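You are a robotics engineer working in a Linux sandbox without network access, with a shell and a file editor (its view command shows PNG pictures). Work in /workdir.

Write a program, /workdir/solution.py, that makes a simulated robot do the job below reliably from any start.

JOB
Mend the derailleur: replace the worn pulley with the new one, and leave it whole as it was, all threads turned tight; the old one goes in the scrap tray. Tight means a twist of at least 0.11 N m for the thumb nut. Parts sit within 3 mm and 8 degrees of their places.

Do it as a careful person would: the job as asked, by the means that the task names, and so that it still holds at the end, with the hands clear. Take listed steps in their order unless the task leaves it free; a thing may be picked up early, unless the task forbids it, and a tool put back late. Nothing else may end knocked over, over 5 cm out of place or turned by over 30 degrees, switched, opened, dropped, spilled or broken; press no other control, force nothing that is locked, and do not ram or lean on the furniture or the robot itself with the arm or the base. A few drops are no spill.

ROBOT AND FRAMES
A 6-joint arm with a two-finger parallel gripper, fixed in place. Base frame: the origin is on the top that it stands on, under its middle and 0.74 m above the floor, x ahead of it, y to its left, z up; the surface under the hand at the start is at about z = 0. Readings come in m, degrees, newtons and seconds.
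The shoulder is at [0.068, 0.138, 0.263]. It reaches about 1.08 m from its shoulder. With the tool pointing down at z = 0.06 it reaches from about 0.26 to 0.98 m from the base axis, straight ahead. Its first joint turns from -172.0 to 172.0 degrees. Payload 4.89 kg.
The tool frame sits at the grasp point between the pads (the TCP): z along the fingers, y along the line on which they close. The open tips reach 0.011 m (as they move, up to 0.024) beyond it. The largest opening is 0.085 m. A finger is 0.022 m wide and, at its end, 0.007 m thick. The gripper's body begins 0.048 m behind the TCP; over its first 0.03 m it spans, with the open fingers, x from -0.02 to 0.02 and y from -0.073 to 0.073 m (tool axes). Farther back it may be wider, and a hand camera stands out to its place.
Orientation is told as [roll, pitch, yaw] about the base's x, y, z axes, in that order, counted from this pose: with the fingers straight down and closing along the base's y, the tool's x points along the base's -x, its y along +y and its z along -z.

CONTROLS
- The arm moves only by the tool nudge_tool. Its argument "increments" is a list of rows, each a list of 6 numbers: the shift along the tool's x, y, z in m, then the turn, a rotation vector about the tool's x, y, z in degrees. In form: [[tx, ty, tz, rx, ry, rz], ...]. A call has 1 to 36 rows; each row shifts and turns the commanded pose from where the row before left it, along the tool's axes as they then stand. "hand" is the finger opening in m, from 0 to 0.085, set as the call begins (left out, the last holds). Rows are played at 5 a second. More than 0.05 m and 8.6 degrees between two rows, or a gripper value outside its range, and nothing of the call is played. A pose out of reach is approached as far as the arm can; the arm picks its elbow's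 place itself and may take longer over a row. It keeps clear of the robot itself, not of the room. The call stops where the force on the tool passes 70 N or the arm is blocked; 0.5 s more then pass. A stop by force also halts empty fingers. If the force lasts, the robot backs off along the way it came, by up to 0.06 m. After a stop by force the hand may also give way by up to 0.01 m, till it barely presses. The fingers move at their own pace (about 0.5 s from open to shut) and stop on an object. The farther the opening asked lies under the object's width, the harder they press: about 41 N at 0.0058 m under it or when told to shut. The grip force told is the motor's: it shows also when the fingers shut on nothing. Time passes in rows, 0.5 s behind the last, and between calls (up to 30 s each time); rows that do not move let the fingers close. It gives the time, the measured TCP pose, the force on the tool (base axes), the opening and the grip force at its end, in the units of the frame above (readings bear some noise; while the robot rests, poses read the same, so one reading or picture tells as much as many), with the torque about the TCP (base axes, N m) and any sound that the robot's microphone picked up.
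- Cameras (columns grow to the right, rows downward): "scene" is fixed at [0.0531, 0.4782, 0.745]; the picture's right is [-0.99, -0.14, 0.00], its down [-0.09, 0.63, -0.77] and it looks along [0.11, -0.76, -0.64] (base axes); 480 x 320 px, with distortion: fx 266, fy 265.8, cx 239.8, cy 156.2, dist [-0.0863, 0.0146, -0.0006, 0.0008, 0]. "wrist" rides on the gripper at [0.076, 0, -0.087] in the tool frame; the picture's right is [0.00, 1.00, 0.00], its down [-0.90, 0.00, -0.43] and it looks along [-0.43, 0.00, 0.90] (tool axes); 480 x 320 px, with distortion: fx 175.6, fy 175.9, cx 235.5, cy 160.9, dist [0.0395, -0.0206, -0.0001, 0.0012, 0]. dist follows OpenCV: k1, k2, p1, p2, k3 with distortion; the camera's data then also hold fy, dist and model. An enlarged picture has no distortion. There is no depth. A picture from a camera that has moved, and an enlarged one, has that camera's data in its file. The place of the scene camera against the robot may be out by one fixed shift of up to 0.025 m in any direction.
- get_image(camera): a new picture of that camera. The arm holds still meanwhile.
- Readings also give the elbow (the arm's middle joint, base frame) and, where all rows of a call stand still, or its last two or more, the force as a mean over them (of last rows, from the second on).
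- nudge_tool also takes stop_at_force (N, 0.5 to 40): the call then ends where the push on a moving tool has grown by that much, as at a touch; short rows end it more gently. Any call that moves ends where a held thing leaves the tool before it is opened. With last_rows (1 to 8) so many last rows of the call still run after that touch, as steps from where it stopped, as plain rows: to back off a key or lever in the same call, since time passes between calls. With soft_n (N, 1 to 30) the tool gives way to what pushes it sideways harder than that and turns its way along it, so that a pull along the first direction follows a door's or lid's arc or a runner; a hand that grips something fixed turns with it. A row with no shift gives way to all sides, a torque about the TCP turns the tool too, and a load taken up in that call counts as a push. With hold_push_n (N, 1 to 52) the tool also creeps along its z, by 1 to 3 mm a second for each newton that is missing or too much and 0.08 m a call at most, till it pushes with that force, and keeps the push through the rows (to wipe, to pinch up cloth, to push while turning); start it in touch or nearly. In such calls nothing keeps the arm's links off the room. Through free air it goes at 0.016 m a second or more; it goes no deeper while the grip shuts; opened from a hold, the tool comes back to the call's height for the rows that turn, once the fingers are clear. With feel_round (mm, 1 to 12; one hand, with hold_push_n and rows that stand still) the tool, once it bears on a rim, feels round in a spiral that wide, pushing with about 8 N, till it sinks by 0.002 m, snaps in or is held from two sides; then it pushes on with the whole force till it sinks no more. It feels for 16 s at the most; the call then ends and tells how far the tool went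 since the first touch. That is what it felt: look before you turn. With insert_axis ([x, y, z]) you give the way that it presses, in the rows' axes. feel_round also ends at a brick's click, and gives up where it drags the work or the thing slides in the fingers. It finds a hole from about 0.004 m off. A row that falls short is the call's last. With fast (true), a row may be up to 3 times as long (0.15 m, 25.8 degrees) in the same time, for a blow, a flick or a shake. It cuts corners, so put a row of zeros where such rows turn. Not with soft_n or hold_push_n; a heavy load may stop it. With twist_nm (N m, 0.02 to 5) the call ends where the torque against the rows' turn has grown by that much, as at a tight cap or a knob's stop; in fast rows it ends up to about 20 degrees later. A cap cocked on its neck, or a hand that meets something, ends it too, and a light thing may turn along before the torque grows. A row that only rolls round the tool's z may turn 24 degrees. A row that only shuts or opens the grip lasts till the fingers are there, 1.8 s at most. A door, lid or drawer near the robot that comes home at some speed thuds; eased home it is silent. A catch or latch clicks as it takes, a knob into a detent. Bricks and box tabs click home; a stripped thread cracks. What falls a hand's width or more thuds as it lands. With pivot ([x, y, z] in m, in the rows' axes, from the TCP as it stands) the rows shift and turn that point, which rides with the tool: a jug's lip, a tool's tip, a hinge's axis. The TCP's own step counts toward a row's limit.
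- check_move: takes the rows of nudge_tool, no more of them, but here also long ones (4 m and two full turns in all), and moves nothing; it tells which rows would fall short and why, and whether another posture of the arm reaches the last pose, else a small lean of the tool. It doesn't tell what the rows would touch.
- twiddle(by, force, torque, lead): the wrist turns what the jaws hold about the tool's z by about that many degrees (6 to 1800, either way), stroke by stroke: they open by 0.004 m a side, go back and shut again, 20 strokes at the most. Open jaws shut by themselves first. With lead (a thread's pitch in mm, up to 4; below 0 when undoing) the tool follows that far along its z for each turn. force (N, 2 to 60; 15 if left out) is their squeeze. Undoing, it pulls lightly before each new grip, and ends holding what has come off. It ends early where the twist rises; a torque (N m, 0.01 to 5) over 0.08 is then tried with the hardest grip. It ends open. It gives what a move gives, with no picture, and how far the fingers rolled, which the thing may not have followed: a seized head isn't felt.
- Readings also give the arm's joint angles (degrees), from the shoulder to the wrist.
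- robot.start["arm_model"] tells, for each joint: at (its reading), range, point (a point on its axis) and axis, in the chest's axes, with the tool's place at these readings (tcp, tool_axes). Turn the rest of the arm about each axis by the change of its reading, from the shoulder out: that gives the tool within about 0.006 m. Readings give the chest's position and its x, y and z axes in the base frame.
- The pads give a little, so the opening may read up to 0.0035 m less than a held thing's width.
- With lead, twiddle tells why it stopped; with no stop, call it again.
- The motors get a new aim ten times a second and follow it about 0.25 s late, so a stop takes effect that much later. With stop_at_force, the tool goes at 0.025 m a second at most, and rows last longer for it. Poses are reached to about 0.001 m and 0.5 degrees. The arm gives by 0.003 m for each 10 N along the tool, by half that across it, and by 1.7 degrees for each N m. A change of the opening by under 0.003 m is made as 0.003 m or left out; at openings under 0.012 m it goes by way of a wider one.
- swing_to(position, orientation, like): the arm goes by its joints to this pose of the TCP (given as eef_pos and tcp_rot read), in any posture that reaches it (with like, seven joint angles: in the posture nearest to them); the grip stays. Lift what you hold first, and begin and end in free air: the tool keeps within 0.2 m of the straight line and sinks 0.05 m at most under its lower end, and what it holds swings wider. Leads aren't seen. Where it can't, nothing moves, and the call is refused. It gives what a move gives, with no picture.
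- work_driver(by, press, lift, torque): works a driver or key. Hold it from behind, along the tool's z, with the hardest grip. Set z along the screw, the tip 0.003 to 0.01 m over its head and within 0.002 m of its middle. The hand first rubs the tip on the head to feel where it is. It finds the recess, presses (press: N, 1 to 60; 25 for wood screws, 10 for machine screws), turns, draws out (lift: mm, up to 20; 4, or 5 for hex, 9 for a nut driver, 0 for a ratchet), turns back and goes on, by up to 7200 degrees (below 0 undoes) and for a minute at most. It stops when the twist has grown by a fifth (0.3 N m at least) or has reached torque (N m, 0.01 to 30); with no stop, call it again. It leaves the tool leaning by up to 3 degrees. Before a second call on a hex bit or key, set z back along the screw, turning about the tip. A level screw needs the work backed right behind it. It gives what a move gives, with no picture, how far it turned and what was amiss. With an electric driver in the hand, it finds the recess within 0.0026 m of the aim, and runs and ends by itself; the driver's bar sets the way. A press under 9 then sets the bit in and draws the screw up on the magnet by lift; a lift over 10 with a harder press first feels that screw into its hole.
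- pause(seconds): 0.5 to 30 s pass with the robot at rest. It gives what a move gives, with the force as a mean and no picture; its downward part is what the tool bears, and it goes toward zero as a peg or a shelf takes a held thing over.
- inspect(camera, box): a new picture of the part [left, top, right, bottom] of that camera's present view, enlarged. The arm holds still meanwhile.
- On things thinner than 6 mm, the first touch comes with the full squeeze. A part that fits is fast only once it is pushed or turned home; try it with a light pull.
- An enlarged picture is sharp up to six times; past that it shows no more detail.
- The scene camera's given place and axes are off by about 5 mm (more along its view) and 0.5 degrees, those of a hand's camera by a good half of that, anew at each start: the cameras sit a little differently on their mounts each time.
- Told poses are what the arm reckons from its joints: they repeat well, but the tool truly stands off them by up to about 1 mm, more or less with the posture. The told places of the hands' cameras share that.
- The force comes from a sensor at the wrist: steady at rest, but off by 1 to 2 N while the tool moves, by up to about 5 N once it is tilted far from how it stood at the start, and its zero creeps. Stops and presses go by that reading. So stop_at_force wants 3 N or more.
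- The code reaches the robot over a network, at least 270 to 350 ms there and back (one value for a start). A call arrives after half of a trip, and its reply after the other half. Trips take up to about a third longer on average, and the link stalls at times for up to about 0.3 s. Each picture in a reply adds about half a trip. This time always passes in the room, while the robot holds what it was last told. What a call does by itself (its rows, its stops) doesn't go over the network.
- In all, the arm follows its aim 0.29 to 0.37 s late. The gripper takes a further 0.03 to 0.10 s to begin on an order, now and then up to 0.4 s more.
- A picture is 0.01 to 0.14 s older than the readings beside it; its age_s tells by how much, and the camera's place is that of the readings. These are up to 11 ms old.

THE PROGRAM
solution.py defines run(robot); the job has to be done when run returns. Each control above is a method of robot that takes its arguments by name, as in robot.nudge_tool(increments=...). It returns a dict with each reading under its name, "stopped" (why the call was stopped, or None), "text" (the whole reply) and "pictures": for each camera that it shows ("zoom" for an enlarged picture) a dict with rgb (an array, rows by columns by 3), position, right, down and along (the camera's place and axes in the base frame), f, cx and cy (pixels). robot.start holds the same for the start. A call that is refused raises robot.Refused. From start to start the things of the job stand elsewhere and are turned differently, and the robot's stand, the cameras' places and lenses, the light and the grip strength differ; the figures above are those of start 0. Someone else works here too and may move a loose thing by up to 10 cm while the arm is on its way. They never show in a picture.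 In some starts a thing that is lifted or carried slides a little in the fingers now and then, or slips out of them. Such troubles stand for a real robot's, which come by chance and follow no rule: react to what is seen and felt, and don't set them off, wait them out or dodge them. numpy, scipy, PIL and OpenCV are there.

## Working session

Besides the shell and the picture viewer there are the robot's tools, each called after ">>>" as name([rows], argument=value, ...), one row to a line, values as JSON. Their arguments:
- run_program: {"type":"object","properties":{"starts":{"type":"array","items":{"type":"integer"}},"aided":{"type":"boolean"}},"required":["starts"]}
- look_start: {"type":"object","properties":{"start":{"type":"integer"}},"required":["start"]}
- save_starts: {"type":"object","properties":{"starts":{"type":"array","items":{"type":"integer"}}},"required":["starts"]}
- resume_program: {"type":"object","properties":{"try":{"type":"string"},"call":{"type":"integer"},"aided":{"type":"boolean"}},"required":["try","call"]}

Start 0 reads:
time_s: 0.0
eef_pos: [0.609, 0.1029, 0.3207]
tcp_rot: [0.0, 0.1, 0.0]
wrist_force: [0.1, 0.0, 0.2]
wrist_torque: [-0.01, 0.01, 0.0]
width: 0.0852
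gripper_force: 0.1
joint angles: [-3.2, 9.4, 0.0, 98.4, 107.7, 90.0, -3.2]
elbow: [0.13, 0.0031, 0.6821]
chest position: [0.0, -0.0001, 0.263]
chest axes: [[1.0, -0.0002, 0.0], [0.0002, 1.0, 0.0], [0.0, 0.0, 1.0]]
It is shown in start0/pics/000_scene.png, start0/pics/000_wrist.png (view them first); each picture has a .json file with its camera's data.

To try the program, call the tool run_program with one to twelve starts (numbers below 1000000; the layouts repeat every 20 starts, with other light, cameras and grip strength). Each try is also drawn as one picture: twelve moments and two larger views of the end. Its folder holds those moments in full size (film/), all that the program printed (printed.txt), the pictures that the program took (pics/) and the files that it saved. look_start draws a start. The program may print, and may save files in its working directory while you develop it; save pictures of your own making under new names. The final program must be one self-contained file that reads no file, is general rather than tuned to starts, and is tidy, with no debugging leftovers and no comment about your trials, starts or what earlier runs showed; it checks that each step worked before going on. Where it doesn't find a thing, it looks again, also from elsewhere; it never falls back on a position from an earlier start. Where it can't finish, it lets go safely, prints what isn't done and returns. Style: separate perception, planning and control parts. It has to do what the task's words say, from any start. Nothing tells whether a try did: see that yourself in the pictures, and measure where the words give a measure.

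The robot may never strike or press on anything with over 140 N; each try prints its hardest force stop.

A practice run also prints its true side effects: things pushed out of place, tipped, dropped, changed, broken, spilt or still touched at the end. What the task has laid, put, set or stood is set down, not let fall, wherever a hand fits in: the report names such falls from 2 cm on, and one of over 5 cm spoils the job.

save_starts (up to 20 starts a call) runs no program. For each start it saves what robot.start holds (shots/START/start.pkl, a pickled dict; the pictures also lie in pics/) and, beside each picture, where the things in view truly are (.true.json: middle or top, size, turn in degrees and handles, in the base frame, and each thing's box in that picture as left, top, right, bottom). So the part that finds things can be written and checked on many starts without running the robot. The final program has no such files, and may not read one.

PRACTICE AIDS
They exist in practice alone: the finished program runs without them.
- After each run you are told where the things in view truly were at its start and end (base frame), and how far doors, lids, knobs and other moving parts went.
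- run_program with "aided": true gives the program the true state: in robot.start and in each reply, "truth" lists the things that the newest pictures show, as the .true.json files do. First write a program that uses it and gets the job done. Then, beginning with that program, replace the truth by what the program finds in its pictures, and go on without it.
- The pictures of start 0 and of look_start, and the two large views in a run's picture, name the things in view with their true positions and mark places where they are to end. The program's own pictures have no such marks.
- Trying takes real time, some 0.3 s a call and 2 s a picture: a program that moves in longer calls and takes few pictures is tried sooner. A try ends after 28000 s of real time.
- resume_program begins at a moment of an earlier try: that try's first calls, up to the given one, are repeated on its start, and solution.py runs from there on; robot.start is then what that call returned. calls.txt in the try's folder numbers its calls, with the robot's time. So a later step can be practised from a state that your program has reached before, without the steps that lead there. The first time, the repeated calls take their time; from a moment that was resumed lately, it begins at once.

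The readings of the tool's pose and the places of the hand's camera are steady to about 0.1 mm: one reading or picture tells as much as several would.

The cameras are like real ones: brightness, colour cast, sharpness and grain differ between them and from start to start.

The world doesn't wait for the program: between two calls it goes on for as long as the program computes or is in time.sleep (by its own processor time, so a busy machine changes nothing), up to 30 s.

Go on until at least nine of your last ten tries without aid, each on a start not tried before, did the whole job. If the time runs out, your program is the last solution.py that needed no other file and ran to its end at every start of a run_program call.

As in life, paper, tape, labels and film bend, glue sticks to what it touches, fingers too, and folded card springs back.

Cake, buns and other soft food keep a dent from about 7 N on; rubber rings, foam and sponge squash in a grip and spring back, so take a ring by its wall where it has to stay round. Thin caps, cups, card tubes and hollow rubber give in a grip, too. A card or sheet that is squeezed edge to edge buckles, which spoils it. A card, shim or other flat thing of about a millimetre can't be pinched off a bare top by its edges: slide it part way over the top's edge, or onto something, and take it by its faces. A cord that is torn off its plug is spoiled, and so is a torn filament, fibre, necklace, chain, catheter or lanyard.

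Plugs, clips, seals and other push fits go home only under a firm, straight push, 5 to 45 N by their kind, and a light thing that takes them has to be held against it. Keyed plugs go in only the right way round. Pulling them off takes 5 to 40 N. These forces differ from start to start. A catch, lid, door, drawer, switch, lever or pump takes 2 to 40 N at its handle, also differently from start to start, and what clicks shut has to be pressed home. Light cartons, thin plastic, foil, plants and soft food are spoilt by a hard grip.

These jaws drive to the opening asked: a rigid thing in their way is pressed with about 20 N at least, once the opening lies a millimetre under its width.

```bash
cd /workdir; ls -laR . | head -50; cat start0/pics/*.json; nproc; free -g; python3 -c "import cv2, numpy, scipy; print(cv2.__version__, numpy.__version__, scipy.__version__)"
```

```text
.:
total 16
drwxr-xr-x  4 agent agent 4096 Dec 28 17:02 .
drwxr-xr-x 22 root  root  4096 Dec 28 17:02 ..
drwxr-xr-x  2 agent agent 4096 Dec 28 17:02 pics
drwxr-xr-x  3 agent agent 4096 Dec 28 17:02 start0

./pics:
total 8
drwxr-xr-x 2 agent agent 4096 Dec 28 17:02 .
drwxr-xr-x 4 agent agent 4096 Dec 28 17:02 ..

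./start0:
total 12
drwxr-xr-x 3 agent agent 4096 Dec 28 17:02 .
drwxr-xr-x 4 agent agent 4096 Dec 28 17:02 ..
drwxr-xr-x 2 agent agent 4096 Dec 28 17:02 pics

./start0/pics:
total 416
drwxr-xr-x 2 agent agent   4096 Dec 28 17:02 .
drwxr-xr-x 3 agent agent   4096 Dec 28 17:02 ..
-rw-r--r-- 1 agent agent    275 Jan  1  1970 000_scene.json
-rw-r--r-- 1 agent agent 236400 Jan  1  1970 000_scene.png
-rw-r--r-- 1 agent agent    274 Jan  1  1970 000_wrist.json
-rw-r--r-- 1 agent agent 171795 Jan  1  1970 000_wrist.png
{"position": [0.0531, 0.4782, 0.745], "right": [-0.99, -0.1414, 0.0], "down": [-0.0905, 0.6333, -0.7686], "along": [0.1087, -0.7609, -0.6397], "f": 266.0, "cx": 239.8, "cy": 156.2, "fy": 265.8, "dist": [-0.0863, 0.0146, -0.0006, 0.0008, 0], "model": "radial", "age_s": 0.041}{"position": [0.5325, 0.1032, 0.4074], "right": [0.0012, 1.0, -0.0012], "down": [0.903, -0.0005, 0.4298], "along": [0.4298, -0.0015, -0.903], "f": 175.6, "cx": 235.5, "cy": 160.9, "fy": 175.9, "dist": [0.0395, -0.0206, -0.0001, 0.0012, 0], "model": "radial", "age_s": 0.033}2
               total        used        free      shared  buff/cache   available
Mem:               3           0           3           0           0           3
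Swap:              0           0           0
4.12.0 2.3.5 1.16.1
```

View /workdir/start0/pics/000_scene.png

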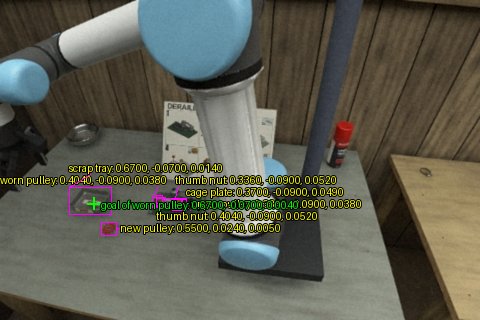

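View /workdir/start0/pics/000_wrist.png

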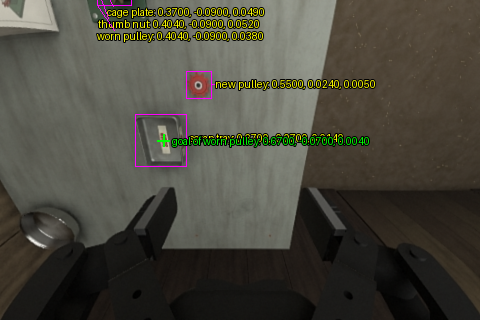

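>>> save_starts(starts=[0,1,2,3,4,5,6,7,8,9,10,11,12,13,14,15,16,17,18,19])

```text
shots/0: start.pkl, pics/000_scene.true.json, pics/000_wrist.true.json
shots/1: start.pkl, pics/000_scene.true.json, pics/000_wrist.true.json
shots/2: start.pkl, pics/000_scene.true.json, pics/000_wrist.true.json
shots/3: start.pkl, pics/000_scene.true.json, pics/000_wrist.true.json
shots/4: start.pkl, pics/000_scene.true.json, pics/000_wrist.true.json
shots/5: start.pkl, pics/000_scene.true.json, pics/000_wrist.true.json
shots/6: start.pkl, pics/000_scene.true.json, pics/000_wrist.true.json
shots/7: start.pkl, pics/000_scene.true.json, pics/000_wrist.true.json
shots/8: start.pkl, pics/000_scene.true.json, pics/000_wrist.true.json
shots/9: start.pkl, pics/000_scene.true.json, pics/000_wrist.true.json
shots/10: start.pkl, pics/000_scene.true.json, pics/000_wrist.true.json
shots/11: start.pkl, pics/000_scene.true.json, pics/000_wrist.true.json
shots/12: start.pkl, pics/000_scene.true.json, pics/000_wrist.true.json
shots/13: start.pkl, pics/000_scene.true.json, pics/000_wrist.true.json
shots/14: start.pkl, pics/000_scene.true.json, pics/000_wrist.true.json
shots/15: start.pkl, pics/000_scene.true.json, pics/000_wrist.true.json
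shots/16: start.pkl, pics/000_scene.true.json, pics/000_wrist.true.json
shots/17: start.pkl, pics/000_scene.true.json, pics/000_wrist.true.json
shots/18: start.pkl, pics/000_scene.true.json, pics/000_wrist.true.json
shots/19: start.pkl, pics/000_scene.true.json, pics/000_wrist.true.json
```

```bash
cd /workdir; ls -R shots/0; cat shots/0/pics/*.true.json; python3 -c "
import pickle
d=pickle.load(open('shots/0/start.pkl','rb'))
for k,v in d.items():
    if k=='pictures':
        for c,p in v.items(): print(c,{a:(b if a!='rgb' else b.shape) for a,b in p.items()})
    else: print(k,v)
"
```

```text
shots/0:
pics
start.pkl

shots/0/pics:
000_scene.json
000_scene.png
000_scene.true.json
000_wrist.json
000_wrist.png
000_wrist.true.json
{"time_s": 0.0, "things": [{"name": "upper pulley", "centre": [0.336, -0.09, 0.038], "size": [0.049, 0.048, 0.01], "yaw": 180.0, "tilt": 0, "foot_top_z": [0.033, 0.043], "box": [172, 199, 186, 210]}, {"name": "new pulley", "centre": [0.55, 0.024, 0.005], "size": [0.049, 0.048, 0.01], "yaw": -42.0, "tilt": 0, "foot_top_z": [0.0, 0.01], "box": [101, 222, 116, 235]}, {"name": "cage plate", "centre": [0.37, -0.09, 0.049], "size": [0.092, 0.024, 0.012], "yaw": 180.0, "tilt": 0, "foot_top_z": [0.043, 0.055], "box": [156, 198, 182, 206]}, {"name": "thumb nut", "centre": [0.404, -0.09, 0.052], "size": [0.022, 0.022, 0.012], "yaw": 180.0, "tilt": 0, "foot_top_z": [0.046, 0.058], "box": [156, 195, 162, 203]}, {"name": "thumb nut", "centre": [0.336, -0.09, 0.052], "size": [0.022, 0.022, 0.012], "yaw": 180.0, "tilt": 0, "foot_top_z": [0.046, 0.058], "box": [175, 198, 181, 205]}, {"name": "worn pulley", "centre": [0.404, -0.09, 0.038], "size": [0.049, 0.048, 0.01], "yaw": 180.0, "tilt": 0, "foot_top_z": [0.033, 0.043], "box": [152, 197, 165, 207]}, {"name":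 "scrap tray", "top": [0.67, -0.07, 0.004], "size": [0.11, 0.08], "yaw": 180.0}, {"name": "scrap tray", "centre": [0.67, -0.07, 0.014], "size": [0.12, 0.09, 0.028], "yaw": 180.0, "tilt": 0, "foot_top_z": [0.0, 0.028], "box": [69, 187, 111, 214]}]}{"time_s": 0.0, "things": [{"name": "upper pulley", "centre": [0.336, -0.09, 0.038], "size": [0.049, 0.048, 0.01], "yaw": 180.0, "tilt": 0, "foot_top_z": [0.033, 0.043]}, {"name": "new pulley", "centre": [0.55, 0.024, 0.005], "size": [0.049, 0.048, 0.01], "yaw": -42.0, "tilt": 0, "foot_top_z": [0.0, 0.01], "box": [186, 71, 211, 98]}, {"name": "cage plate", "centre": [0.37, -0.09, 0.049], "size": [0.092, 0.024, 0.012], "yaw": 180.0, "tilt": 0, "foot_top_z": [0.043, 0.055], "box": [107, -26, 120, -6]}, {"name": "thumb nut", "centre": [0.404, -0.09, 0.052], "size": [0.022, 0.022, 0.012], "yaw": 180.0, "tilt": 0, "foot_top_z": [0.046, 0.058], "box": [98, -26, 118, -9]}, {"name": "thumb nut", "centre": [0.336, -0.09, 0.052], "size": [0.022, 0.022, 0.012], "yaw": 180.0, "tilt": 0, "foot_top_z": [0.046, 0.058]}, {"name": "worn pulley", "centre": [0.404, -0.09, 0.038], "size": [0.049, 0.048, 0.01], "yaw": 180.0, "tilt": 0, "foot_top_z": [0.033, 0.043], "box": [97, -26, 131, 5]}, {"name": "scrap tray", "top": [0.67, -0.07, 0.004], "size": [0.11, 0.08], "yaw": 180.0}, {"name": "scrap tray", "centre": [0.67, -0.07, 0.014], "size": [0.12, 0.09, 0.028], "yaw": 180.0, "tilt": 0, "foot_top_z": [0.0, 0.028], "box": [135, 114, 186, 166]}]}stopped None
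text time_s: 0.0
eef_pos: [0.609, 0.1029, 0.3207]
tcp_rot: [0.0, 0.1, 0.0]
wrist_force: [0.1, 0.0, 0.2]
wrist_torque: [-0.01, 0.01, 0.0]
width: 0.0852
gripper_force: 0.1
joint angles: [-3.2, 9.4, 0.0, 98.4, 107.7, 90.0, -3.2]
elbow: [0.13, 0.0031, 0.6821]
chest position: [0.0, -0.0001, 0.263]
chest axes: [[1.0, -0.0002, 0.0], [0.0002, 1.0, 0.0], [0.0, 0.0, 1.0]]
time_s 0.0
eef_pos [0.609, 0.1029, 0.3207]
tcp_rot [0.0, 0.1, 0.0]
wrist_force [0.1, 0.0, 0.2]
wrist_torque [-0.01, 0.01, 0.0]
width 0.0852
gripper_force 0.1
joint angles [-3.2, 9.4, 0.0, 98.4, 107.7, 90.0, -3.2]
elbow [0.13, 0.0031, 0.6821]
chest position [0.0, -0.0001, 0.263]
chest axes [[1.0, -0.0002, 0.0], [0.0002, 1.0, 0.0], [0.0, 0.0, 1.0]]
scene {'position': array([0.0531, 0.4782, 0.745 ]), 'right': array([-0.99  , -0.1414,  0.    ]), 'down': array([-0.0905,  0.6333, -0.7686]), 'along': array([ 0.1087, -0.7609, -0.6397]), 'f': 266.0, 'cx': 239.8, 'cy': 156.2, 'fy': 265.8, 'dist': array([-0.0863,  0.0146, -0.0006,  0.0008,  0.    ]), 'model': 'radial', 'age_s': 0.041, 'rgb': (320, 480, 3)}
wrist {'position': array([0.5325, 0.1032, 0.4074]), 'right': array([ 0.0012,  1.    , -0.0012]), 'down': array([ 9.030e-01, -5.000e-04,  4.298e-01]), 'along': array([ 0.4298, -0.0015, -0.903 ]), 'f': 175.6, 'cx': 235.5, 'cy': 160.9, 'fy': 175.9, 'dist': array([ 0.0395, -0.0206, -0.0001,  0.0012,  0.    ]), 'model': 'radial', 'age_s': 0.033, 'rgb': (320, 480, 3)}
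arm_model {'at': [-3.22, 9.38, 0.0, 98.35, 107.66, 90.04, -3.19], 'range': [[-170.0, 170.0], [-95.0, 112.0], [0.0, 0.0], [2.0, 164.0], [-66.0, 273.0], [-170.0, 170.0], [-175.0, 175.0]], 'point': [[0.06, 0.0, 0.0], [0.0678, 0.1378, 0.0], [0.0678, 0.1378, 0.0], [0.1296, 0.0031, 0.4193], [0.5023, -0.0179, 0.2999], [0.5095, 0.1089, 0.2999], [0.6092, 0.1032, 0.1998]], 'axis': [[0.0, 0.0, 1.0], [0.0562, 0.9984, 0.0], [0.0, 0.0, 0.0], [0.0562, 0.9984, 0.0], [-0.0562, -0.9984, 0.0], [-0.9984, 0.0562, 0.0013], [-0.0014, -0.0006, -1.0]], 'slides': [False, False, False, False, False, False, False], 'tcp': [0.609, 0.1031, 0.0578], 'tool_axes': [[-1.0, 0.0007, 0.0014], [0.0006, 1.0, -0.0006], [-0.0014, -0.0006, -1.0]]}
```

```bash
cd /workdir; python3 -c "
import pickle,json
import numpy as np
from PIL import Image
S=Image.new('RGB',(480*4,320*5));W=Image.new('RGB',(480*4,320*5))
for i in range(20):
    d=pickle.load(open(f'shots/{i}/start.pkl','rb'))
    t=json.load(open(f'shots/{i}/pics/000_scene.true.json'))
    print(i,d['eef_pos'],d['tcp_rot'],d['joint angles'],d['chest position'],d['pictures']['scene']['position'],d['pictures']['scene']['f'],d['pictures']['wrist']['f'],d['pictures']['wrist']['position'])
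    for x in t['things']: print('     ',x['name'],x.get('centre',x.get('top')),x['size'],x['yaw'])
    S.paste(Image.fromarray(d['pictures']['scene']['rgb']),(480*(i%4),320*(i//4)))
    W.paste(Image.fromarray(d['pictures']['wrist']['rgb']),(480*(i%4),320*(i//4)))
S.save('pics/all_scene.png');W.save('pics/all_wrist.png')
"
```

```text
0 [0.609, 0.1029, 0.3207] [0.0, 0.1, 0.0] [-3.2, 9.4, 0.0, 98.4, 107.7, 90.0, -3.2] [0.0, -0.0001, 0.263] [0.0531 0.4782 0.745 ] 266.0 175.6 [0.5325 0.1032 0.4074]
      upper pulley [0.336, -0.09, 0.038] [0.049, 0.048, 0.01] 180.0
      new pulley [0.55, 0.024, 0.005] [0.049, 0.048, 0.01] -42.0
      cage plate [0.37, -0.09, 0.049] [0.092, 0.024, 0.012] 180.0
      thumb nut [0.404, -0.09, 0.052] [0.022, 0.022, 0.012] 180.0
      thumb nut [0.336, -0.09, 0.052] [0.022, 0.022, 0.012] 180.0
      worn pulley [0.404, -0.09, 0.038] [0.049, 0.048, 0.01] 180.0
      scrap tray [0.67, -0.07, 0.004] [0.11, 0.08] 180.0
      scrap tray [0.67, -0.07, 0.014] [0.12, 0.09, 0.028] 180.0
1 [0.5275, 0.2329, 0.3452] [0.0, 0.0, 0.0] [11.6, 3.5, 0.0, 101.3, 104.8, 90.0, 11.6] [0.0001, -0.0, 0.263] [0.066 0.488 0.743] 273.4 175.6 [0.4514 0.2331 0.4322]
      upper pulley [0.386, -0.09, 0.038] [0.049, 0.048, 0.01] 180.0
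      new pulley [0.659, -0.185, 0.005] [0.049, 0.048, 0.01] 94.0
      cage plate [0.42, -0.09, 0.049] [0.092, 0.024, 0.012] 180.0
      thumb nut [0.454, -0.09, 0.052] [0.022, 0.022, 0.012] 180.0
      thumb nut [0.386, -0.09, 0.052] [0.022, 0.022, 0.012] 180.0
      worn pulley [0.454, -0.09, 0.038] [0.049, 0.048, 0.01] 180.0
      scrap tray [0.599, -0.063, 0.004] [0.11, 0.08] 144.0
2 [0.4055, 0.1568, 0.3319] [0.0, -0.1, 0.1] [3.7, -17.2, 0.0, 121.2, 104.1, 90.0, 3.6] [0.0, -0.0001, 0.2629] [ 0.0632 -0.4843  0.5835] 230.6 175.6 [0.3294 0.1565 0.4187]
      upper pulley [0.586, -0.19, 0.038] [0.049, 0.048, 0.01] 180.0
      new pulley [0.761, -0.206, 0.005] [0.049, 0.048, 0.01] 4.0
      cage plate [0.62, -0.19, 0.049] [0.092, 0.024, 0.012] 180.0
      thumb nut [0.654, -0.19, 0.052] [0.022, 0.022, 0.012] 180.0
      thumb nut [0.586, -0.19, 0.052] [0.022, 0.022, 0.012] 180.0
      worn pulley [0.654, -0.19, 0.038] [0.049, 0.048, 0.01] 180.0
      scrap tray [0.871, -0.247, 0.004] [0.11, 0.08] -114.0
3 [0.4769, -0.2878, 0.2771] [0.0, 0.0, 0.0] [-50.0, 4.6, 0.0, 110.7, 115.2, 90.0, -50.0] [0.0, -0.0001, 0.2628] [ 0.2334 -0.4921  0.5795] 284.0 175.6 [ 0.4003 -0.2877  0.364 ]
      upper pulley [0.351, -0.478, 0.038] [0.049, 0.048, 0.01] 135.0
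      new pulley [0.5, -0.599, 0.005] [0.049, 0.048, 0.01] -34.0
      cage plate [0.375, -0.502, 0.049] [0.092, 0.024, 0.012] 135.0
      thumb nut [0.399, -0.526, 0.052] [0.022, 0.022, 0.012] 135.0
      thumb nut [0.351, -0.478, 0.052] [0.022, 0.022, 0.012] 135.0
      worn pulley [0.399, -0.526, 0.038] [0.049, 0.048, 0.01] 135.0
      scrap tray [0.573, -0.694, 0.004] [0.11, 0.08] 31.0
4 [0.4771, -0.3106, 0.326] [0.1, 0.0, 0.0] [-51.6, 4.0, 0.0, 103.7, 107.5, 90.0, -51.6] [-0.0002, -0.0, 0.263] [0.3943 0.6231 0.5958] 243.6 175.6 [ 0.4011 -0.3111  0.4127]
      upper pulley [0.286, -0.14, 0.038] [0.049, 0.048, 0.01] 180.0
      new pulley [0.468, -0.131, 0.005] [0.049, 0.048, 0.01] 44.0
      cage plate [0.32, -0.14, 0.049] [0.092, 0.024, 0.012] 180.0
      thumb nut [0.354, -0.14, 0.052] [0.022, 0.022, 0.012] 180.0
      thumb nut [0.286, -0.14, 0.052] [0.022, 0.022, 0.012] 180.0
      worn pulley [0.354, -0.14, 0.038] [0.049, 0.048, 0.01] 180.0
      scrap tray [0.579, -0.133, 0.004] [0.11, 0.08] 98.0
      leaflet [0.329, -0.385, 0.133] [0.42, 0.193, 0.265] -170.0
      scrap tray [0.579, -0.133, 0.014] [0.12, 0.09, 0.028] 98.0
5 [0.519, -0.2003, 0.3678] [-0.1, -0.1, 0.0] [-39.1, -0.3, 0.0, 101.8, 101.7, 90.0, -39.1] [0.0, -0.0001, 0.2631] [ 0.235  -0.4955  0.7395] 276.1 175.6 [ 0.4424 -0.2006  0.4543]
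      upper pulley [0.386, -0.19, 0.038] [0.049, 0.048, 0.01] 180.0
      new pulley [0.534, -0.166, 0.005] [0.049, 0.048, 0.01] 103.0
      cage plate [0.42, -0.19, 0.049] [0.092, 0.024, 0.012] 180.0
      thumb nut [0.454, -0.19, 0.052] [0.022, 0.022, 0.012] 180.0
      thumb nut [0.386, -0.19, 0.052] [0.022, 0.022, 0.012] 180.0
      worn pulley [0.454, -0.19, 0.038] [0.049, 0.048, 0.01] 180.0
      scrap tray [0.645, -0.106, 0.004] [0.11, 0.08] 100.0
      scrap tray [0.645, -0.106, 0.014] [0.12, 0.09, 0.028] 100.0
      leaflet [0.305, -0.407, 0.133] [0.42, 0.193, 0.265] 166.0
6 [0.419, -0.3276, 0.3204] [0.0, 0.0, 0.0] [-58.4, -0.6, 0.0, 109.2, 108.7, 90.0, -58.4] [0.0001, 0.0, 0.2631] [ 0.0579 -0.4783  0.5866] 269.1 175.6 [ 0.3429 -0.3269  0.4075]
      upper pulley [0.336, -0.19, 0.038] [0.049, 0.048, 0.01] 180.0
      new pulley [0.527, -0.115, 0.005] [0.049, 0.048, 0.01] 71.0
      cage plate [0.37, -0.19, 0.049] [0.092, 0.024, 0.012] 180.0
      thumb nut [0.404, -0.19, 0.052] [0.022, 0.022, 0.012] 180.0
      thumb nut [0.336, -0.19, 0.052] [0.022, 0.022, 0.012] 180.0
      worn pulley [0.404, -0.19, 0.038] [0.049, 0.048, 0.01] 180.0
      scrap tray [0.626, -0.168, 0.004] [0.11, 0.08] -99.0
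      leaflet [0.368, -0.407, 0.133] [0.42, 0.193, 0.265] -164.0
      scrap tray [0.626, -0.168, 0.014] [0.12, 0.09, 0.028] -99.0
7 [0.547, -0.2778, 0.3097] [0.1, 0.0, 0.0] [-43.6, 10.1, 0.0, 99.2, 109.2, 90.0, -43.5] [-0.0001, 0.0, 0.263] [ 0.3996 -0.644   0.7354] 228.9 175.6 [ 0.4708 -0.2777  0.3967]
      upper pulley [0.421, -0.407, 0.038] [0.049, 0.048, 0.01] 135.0
      new pulley [0.528, -0.642, 0.005] [0.049, 0.048, 0.01] 152.0
      cage plate [0.445, -0.431, 0.049] [0.092, 0.024, 0.012] 135.0
      thumb nut [0.47, -0.455, 0.052] [0.022, 0.022, 0.012] 135.0
      thumb nut [0.421, -0.407, 0.052] [0.022, 0.022, 0.012] 135.0
      worn pulley [0.47, -0.455, 0.038] [0.049, 0.048, 0.01] 135.0
      scrap tray [0.672, -0.629, 0.004] [0.11, 0.08] 135.0
8 [0.3095, -0.4238, 0.3336] [0.0, 0.0, 0.0] [-75.3, -0.3, 0.0, 107.0, 106.7, 90.0, -75.3] [0.0001, -0.0, 0.263] [ 0.2202 -0.6432  0.7356] 235.4 175.6 [ 0.2335 -0.4238  0.4202]
      upper pulley [0.422, -0.407, 0.038] [0.049, 0.048, 0.01] 135.0
      new pulley [0.534, -0.531, 0.005] [0.049, 0.048, 0.01] 173.0
      cage plate [0.446, -0.431, 0.049] [0.092, 0.024, 0.012] 135.0
      thumb nut [0.47, -0.455, 0.052] [0.022, 0.022, 0.012] 135.0
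      thumb nut [0.422, -0.407, 0.052] [0.022, 0.022, 0.012] 135.0
      worn pulley [0.47, -0.455, 0.038] [0.049, 0.048, 0.01] 135.0
      scrap tray [0.672, -0.629, 0.004] [0.11, 0.08] 135.0
      leaflet [0.224, -0.627, 0.133] [0.42, 0.193, 0.265] 125.0
9 [0.5008, -0.0367, 0.3037] [0.1, 0.0, -0.1] [-22.4, -6.0, 0.0, 116.9, 110.9, 89.9, -22.3] [0.0, 0.0001, 0.2631] [0.06   0.6316 0.744 ] 236.8 175.6 [ 0.4249 -0.037   0.3905]
      upper pulley [0.336, -0.09, 0.038] [0.049, 0.048, 0.01] 180.0
      new pulley [0.428, 0.002, 0.005] [0.049, 0.048, 0.01] 154.0
      cage plate [0.37, -0.09, 0.049] [0.092, 0.024, 0.012] 180.0
      thumb nut [0.404, -0.09, 0.052] [0.022, 0.022, 0.012] 180.0
      thumb nut [0.336, -0.09, 0.052] [0.022, 0.022, 0.012] 180.0
      worn pulley [0.404, -0.09, 0.038] [0.049, 0.048, 0.01] 180.0
      scrap tray [0.575, -0.099, 0.004] [0.11, 0.08] 44.0
      scrap tray [0.575, -0.099, 0.014] [0.12, 0.09, 0.028] 44.0
      leaflet [0.337, -0.39, 0.133] [0.42, 0.193, 0.265] -176.0
10 [0.4871, -0.0072, 0.3432] [0.0, 0.0, 0.0] [-19.2, -10.0, 0.0, 114.2, 104.2, 90.0, -19.2] [0.0001, 0.0001, 0.2631] [0.2166 0.4787 0.5847] 252.4 175.6 [ 0.4113 -0.0072  0.4302]
      upper pulley [0.336, -0.14, 0.038] [0.049, 0.048, 0.01] 180.0
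      new pulley [0.53, -0.08, 0.005] [0.049, 0.048, 0.01] 162.0
      cage plate [0.37, -0.14, 0.049] [0.092, 0.024, 0.012] 180.0
      thumb nut [0.404, -0.14, 0.052] [0.022, 0.022, 0.012] 180.0
      thumb nut [0.336, -0.14, 0.052] [0.022, 0.022, 0.012] 180.0
      worn pulley [0.404, -0.14, 0.038] [0.049, 0.048, 0.01] 180.0
      scrap tray [0.67, -0.12, 0.004] [0.11, 0.08] 180.0
      scrap tray [0.67, -0.12, 0.014] [0.12, 0.09, 0.028] 180.0
11 [0.2082, -0.5176, 0.333] [0.0, 0.0, 0.0] [-88.4, 6.1, 0.0, 100.3, 106.4, 90.0, -88.4] [0.0, 0.0001, 0.263] [0.4074 0.4783 0.5863] 231.8 175.6 [ 0.1322 -0.5174  0.4194]
      upper pulley [0.286, -0.19, 0.038] [0.049, 0.048, 0.01] 180.0
      new pulley [0.463, -0.18, 0.005] [0.049, 0.048, 0.01] -88.0
      cage plate [0.32, -0.19, 0.049] [0.092, 0.024, 0.012] 180.0
      thumb nut [0.354, -0.19, 0.052] [0.022, 0.022, 0.012] 180.0
      thumb nut [0.286, -0.19, 0.052] [0.022, 0.022, 0.012] 180.0
      worn pulley [0.354, -0.19, 0.038] [0.049, 0.048, 0.01] 180.0
      scrap tray [0.62, -0.17, 0.004] [0.11, 0.08] 180.0
      leaflet [0.345, -0.464, 0.133] [0.42, 0.193, 0.265] 167.0
12 [0.0507, 0.5508, 0.3532] [0.0, 0.0, 0.0] [76.9, 7.1, 0.0, 96.1, 103.2, 90.0, 76.9] [0.0, 0.0001, 0.2631] [0.3857 0.5139 0.5829] 261.4 175.6 [-0.0253  0.5511  0.4399]
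      upper pulley [0.19, 0.586, 0.038] [0.049, 0.048, 0.01] -90.0
      new pulley [0.154, 0.76, 0.005] [0.049, 0.048, 0.01] 4.0
      cage plate [0.19, 0.62, 0.049] [0.092, 0.024, 0.012] -90.0
      thumb nut [0.19, 0.654, 0.052] [0.022, 0.022, 0.012] -90.0
      thumb nut [0.19, 0.586, 0.052] [0.022, 0.022, 0.012] -90.0
      worn pulley [0.19, 0.654, 0.038] [0.049, 0.048, 0.01] -90.0
      scrap tray [0.264, 0.769, 0.004] [0.11, 0.08] 91.0
13 [0.3568, -0.3445, 0.3552] [0.0, 0.0, 0.1] [-66.4, -6.4, 0.0, 109.4, 103.0, 90.0, -66.5] [-0.0, 0.0002, 0.2629] [ 0.0554 -0.4967  0.7355] 213.7 175.6 [ 0.2801 -0.3448  0.4422]
      upper pulley [0.139, -0.266, 0.038] [0.049, 0.048, 0.01] 135.0
      new pulley [0.26, -0.335, 0.005] [0.049, 0.048, 0.01] 119.0
      cage plate [0.163, -0.29, 0.049] [0.092, 0.024, 0.012] 135.0
      thumb nut [0.187, -0.314, 0.052] [0.022, 0.022, 0.012] 135.0
      thumb nut [0.139, -0.266, 0.052] [0.022, 0.022, 0.012] 135.0
      worn pulley [0.187, -0.314, 0.038] [0.049, 0.048, 0.01] 135.0
      scrap tray [0.389, -0.488, 0.004] [0.11, 0.08] 135.0
      scrap tray [0.389, -0.488, 0.014] [0.12, 0.09, 0.028] 135.0
      leaflet [0.002, -0.421, 0.133] [0.42, 0.193, 0.265] 134.0
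14 [0.4297, 0.104, 0.3009] [0.0, 0.0, 0.0] [-4.7, -15.0, 0.0, 124.4, 109.5, 90.0, -4.7] [-0.0002, 0.0, 0.263] [ 0.0677 -0.4836  0.5881] 267.0 175.6 [0.3534 0.1042 0.3878]
      upper pulley [0.286, -0.19, 0.038] [0.049, 0.048, 0.01] 180.0
      new pulley [0.485, -0.216, 0.005] [0.049, 0.048, 0.01] 18.0
      cage plate [0.32, -0.19, 0.049] [0.092, 0.024, 0.012] 180.0
      thumb nut [0.354, -0.19, 0.052] [0.022, 0.022, 0.012] 180.0
      thumb nut [0.286, -0.19, 0.052] [0.022, 0.022, 0.012] 180.0
      worn pulley [0.354, -0.19, 0.038] [0.049, 0.048, 0.01] 180.0
      scrap tray [0.62, -0.17, 0.004] [0.11, 0.08] 180.0
      scrap tray [0.62, -0.17, 0.014] [0.12, 0.09, 0.028] 180.0
15 [0.0586, -0.5615, 0.3605] [-0.1, 0.0, 0.0] [-104.0, 8.3, 0.0, 93.6, 102.0, 90.0, -103.9] [0.0001, 0.0, 0.263] [ 0.3956 -0.6454  0.7355] 231.7 175.6 [-0.018  -0.5616  0.4472]
      upper pulley [0.422, -0.407, 0.038] [0.049, 0.048, 0.01] 135.0
      new pulley [0.582, -0.54, 0.005] [0.049, 0.048, 0.01] -88.0
      cage plate [0.446, -0.431, 0.049] [0.092, 0.024, 0.012] 135.0
      thumb nut [0.47, -0.455, 0.052] [0.022, 0.022, 0.012] 135.0
      thumb nut [0.422, -0.407, 0.052] [0.022, 0.022, 0.012] 135.0
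      worn pulley [0.47, -0.455, 0.038] [0.049, 0.048, 0.01] 135.0
      scrap tray [0.672, -0.629, 0.004] [0.11, 0.08] 135.0
      leaflet [0.188, -0.478, 0.133] [0.42, 0.193, 0.265] 139.0
16 [0.5811, 0.2432, 0.2922] [0.0, 0.1, 0.0] [11.6, 12.9, 0.0, 98.5, 111.2, 90.0, 11.5] [-0.0, -0.0001, 0.2629] [0.0607 0.4842 0.5821] 220.9 175.6 [0.505  0.2433 0.3792]
      upper pulley [0.386, -0.19, 0.038] [0.049, 0.048, 0.01] 180.0
      new pulley [0.611, -0.284, 0.005] [0.049, 0.048, 0.01] 6.0
      cage plate [0.42, -0.19, 0.049] [0.092, 0.024, 0.012] 180.0
      thumb nut [0.454, -0.19, 0.052] [0.022, 0.022, 0.012] 180.0
      worn pulley [0.454, -0.19, 0.038] [0.049, 0.048, 0.01] 180.0
      scrap tray [0.675, -0.168, 0.004] [0.11, 0.08] 9.0
17 [0.4864, -0.0359, 0.3119] [0.1, 0.0, 0.1] [-23.1, -8.7, 0.0, 117.9, 109.2, 89.9, -23.2] [0.0, 0.0, 0.263] [0.0533 0.6285 0.5848] 228.9 175.6 [ 0.4099 -0.0363  0.3985]
      upper pulley [0.386, -0.14, 0.038] [0.049, 0.048, 0.01] 180.0
      new pulley [0.606, -0.164, 0.005] [0.049, 0.048, 0.01] 23.0
      cage plate [0.42, -0.14, 0.049] [0.092, 0.024, 0.012] 180.0
      thumb nut [0.454, -0.14, 0.052] [0.022, 0.022, 0.012] 180.0
      thumb nut [0.386, -0.14, 0.052] [0.022, 0.022, 0.012] 180.0
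      worn pulley [0.454, -0.14, 0.038] [0.049, 0.048, 0.01] 180.0
      scrap tray [0.72, -0.12, 0.004] [0.11, 0.08] 180.0
      scrap tray [0.72, -0.12, 0.014] [0.12, 0.09, 0.028] 180.0
      leaflet [0.496, -0.393, 0.133] [0.42, 0.193, 0.265] -159.0
18 [0.4981, -0.1139, 0.3103] [0.0, 0.0, 0.0] [-31.8, -4.8, 0.0, 114.8, 110.0, 90.0, -31.8] [0.0001, 0.0, 0.2628] [ 0.2277 -0.4951  0.7363] 222.0 175.6 [ 0.4218 -0.1134  0.3969]
      upper pulley [0.139, -0.266, 0.038] [0.049, 0.048, 0.01] 135.0
      new pulley [0.362, -0.276, 0.005] [0.049, 0.048, 0.01] 52.0
      cage plate [0.163, -0.29, 0.049] [0.092, 0.024, 0.012] 135.0
      thumb nut [0.187, -0.314, 0.052] [0.022, 0.022, 0.012] 135.0
      thumb nut [0.139, -0.266, 0.052] [0.022, 0.022, 0.012] 135.0
      worn pulley [0.187, -0.314, 0.038] [0.049, 0.048, 0.01] 135.0
      scrap tray [0.389, -0.488, 0.004] [0.11, 0.08] 135.0
19 [0.4282, -0.4556, 0.3646] [0.0, 0.0, 0.0] [-64.3, 11.6, 0.0, 89.1, 100.7, 90.0, -64.3] [-0.0, -0.0, 0.2631] [0.4084 0.4762 0.5899] 213.0 175.6 [ 0.3521 -0.4557  0.4513]
      upper pulley [0.336, -0.09, 0.038] [0.049, 0.048, 0.01] 180.0
      new pulley [0.512, -0.133, 0.005] [0.049, 0.048, 0.01] 64.0
      cage plate [0.37, -0.09, 0.049] [0.092, 0.024, 0.012] 180.0
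      thumb nut [0.404, -0.09, 0.052] [0.022, 0.022, 0.012] 180.0
      thumb nut [0.336, -0.09, 0.052] [0.022, 0.022, 0.012] 180.0
      worn pulley [0.404, -0.09, 0.038] [0.049, 0.048, 0.01] 180.0
      scrap tray [0.67, -0.07, 0.004] [0.11, 0.08] 180.0
      leaflet [0.361, -0.329, 0.133] [0.42, 0.193, 0.265] 179.0
```

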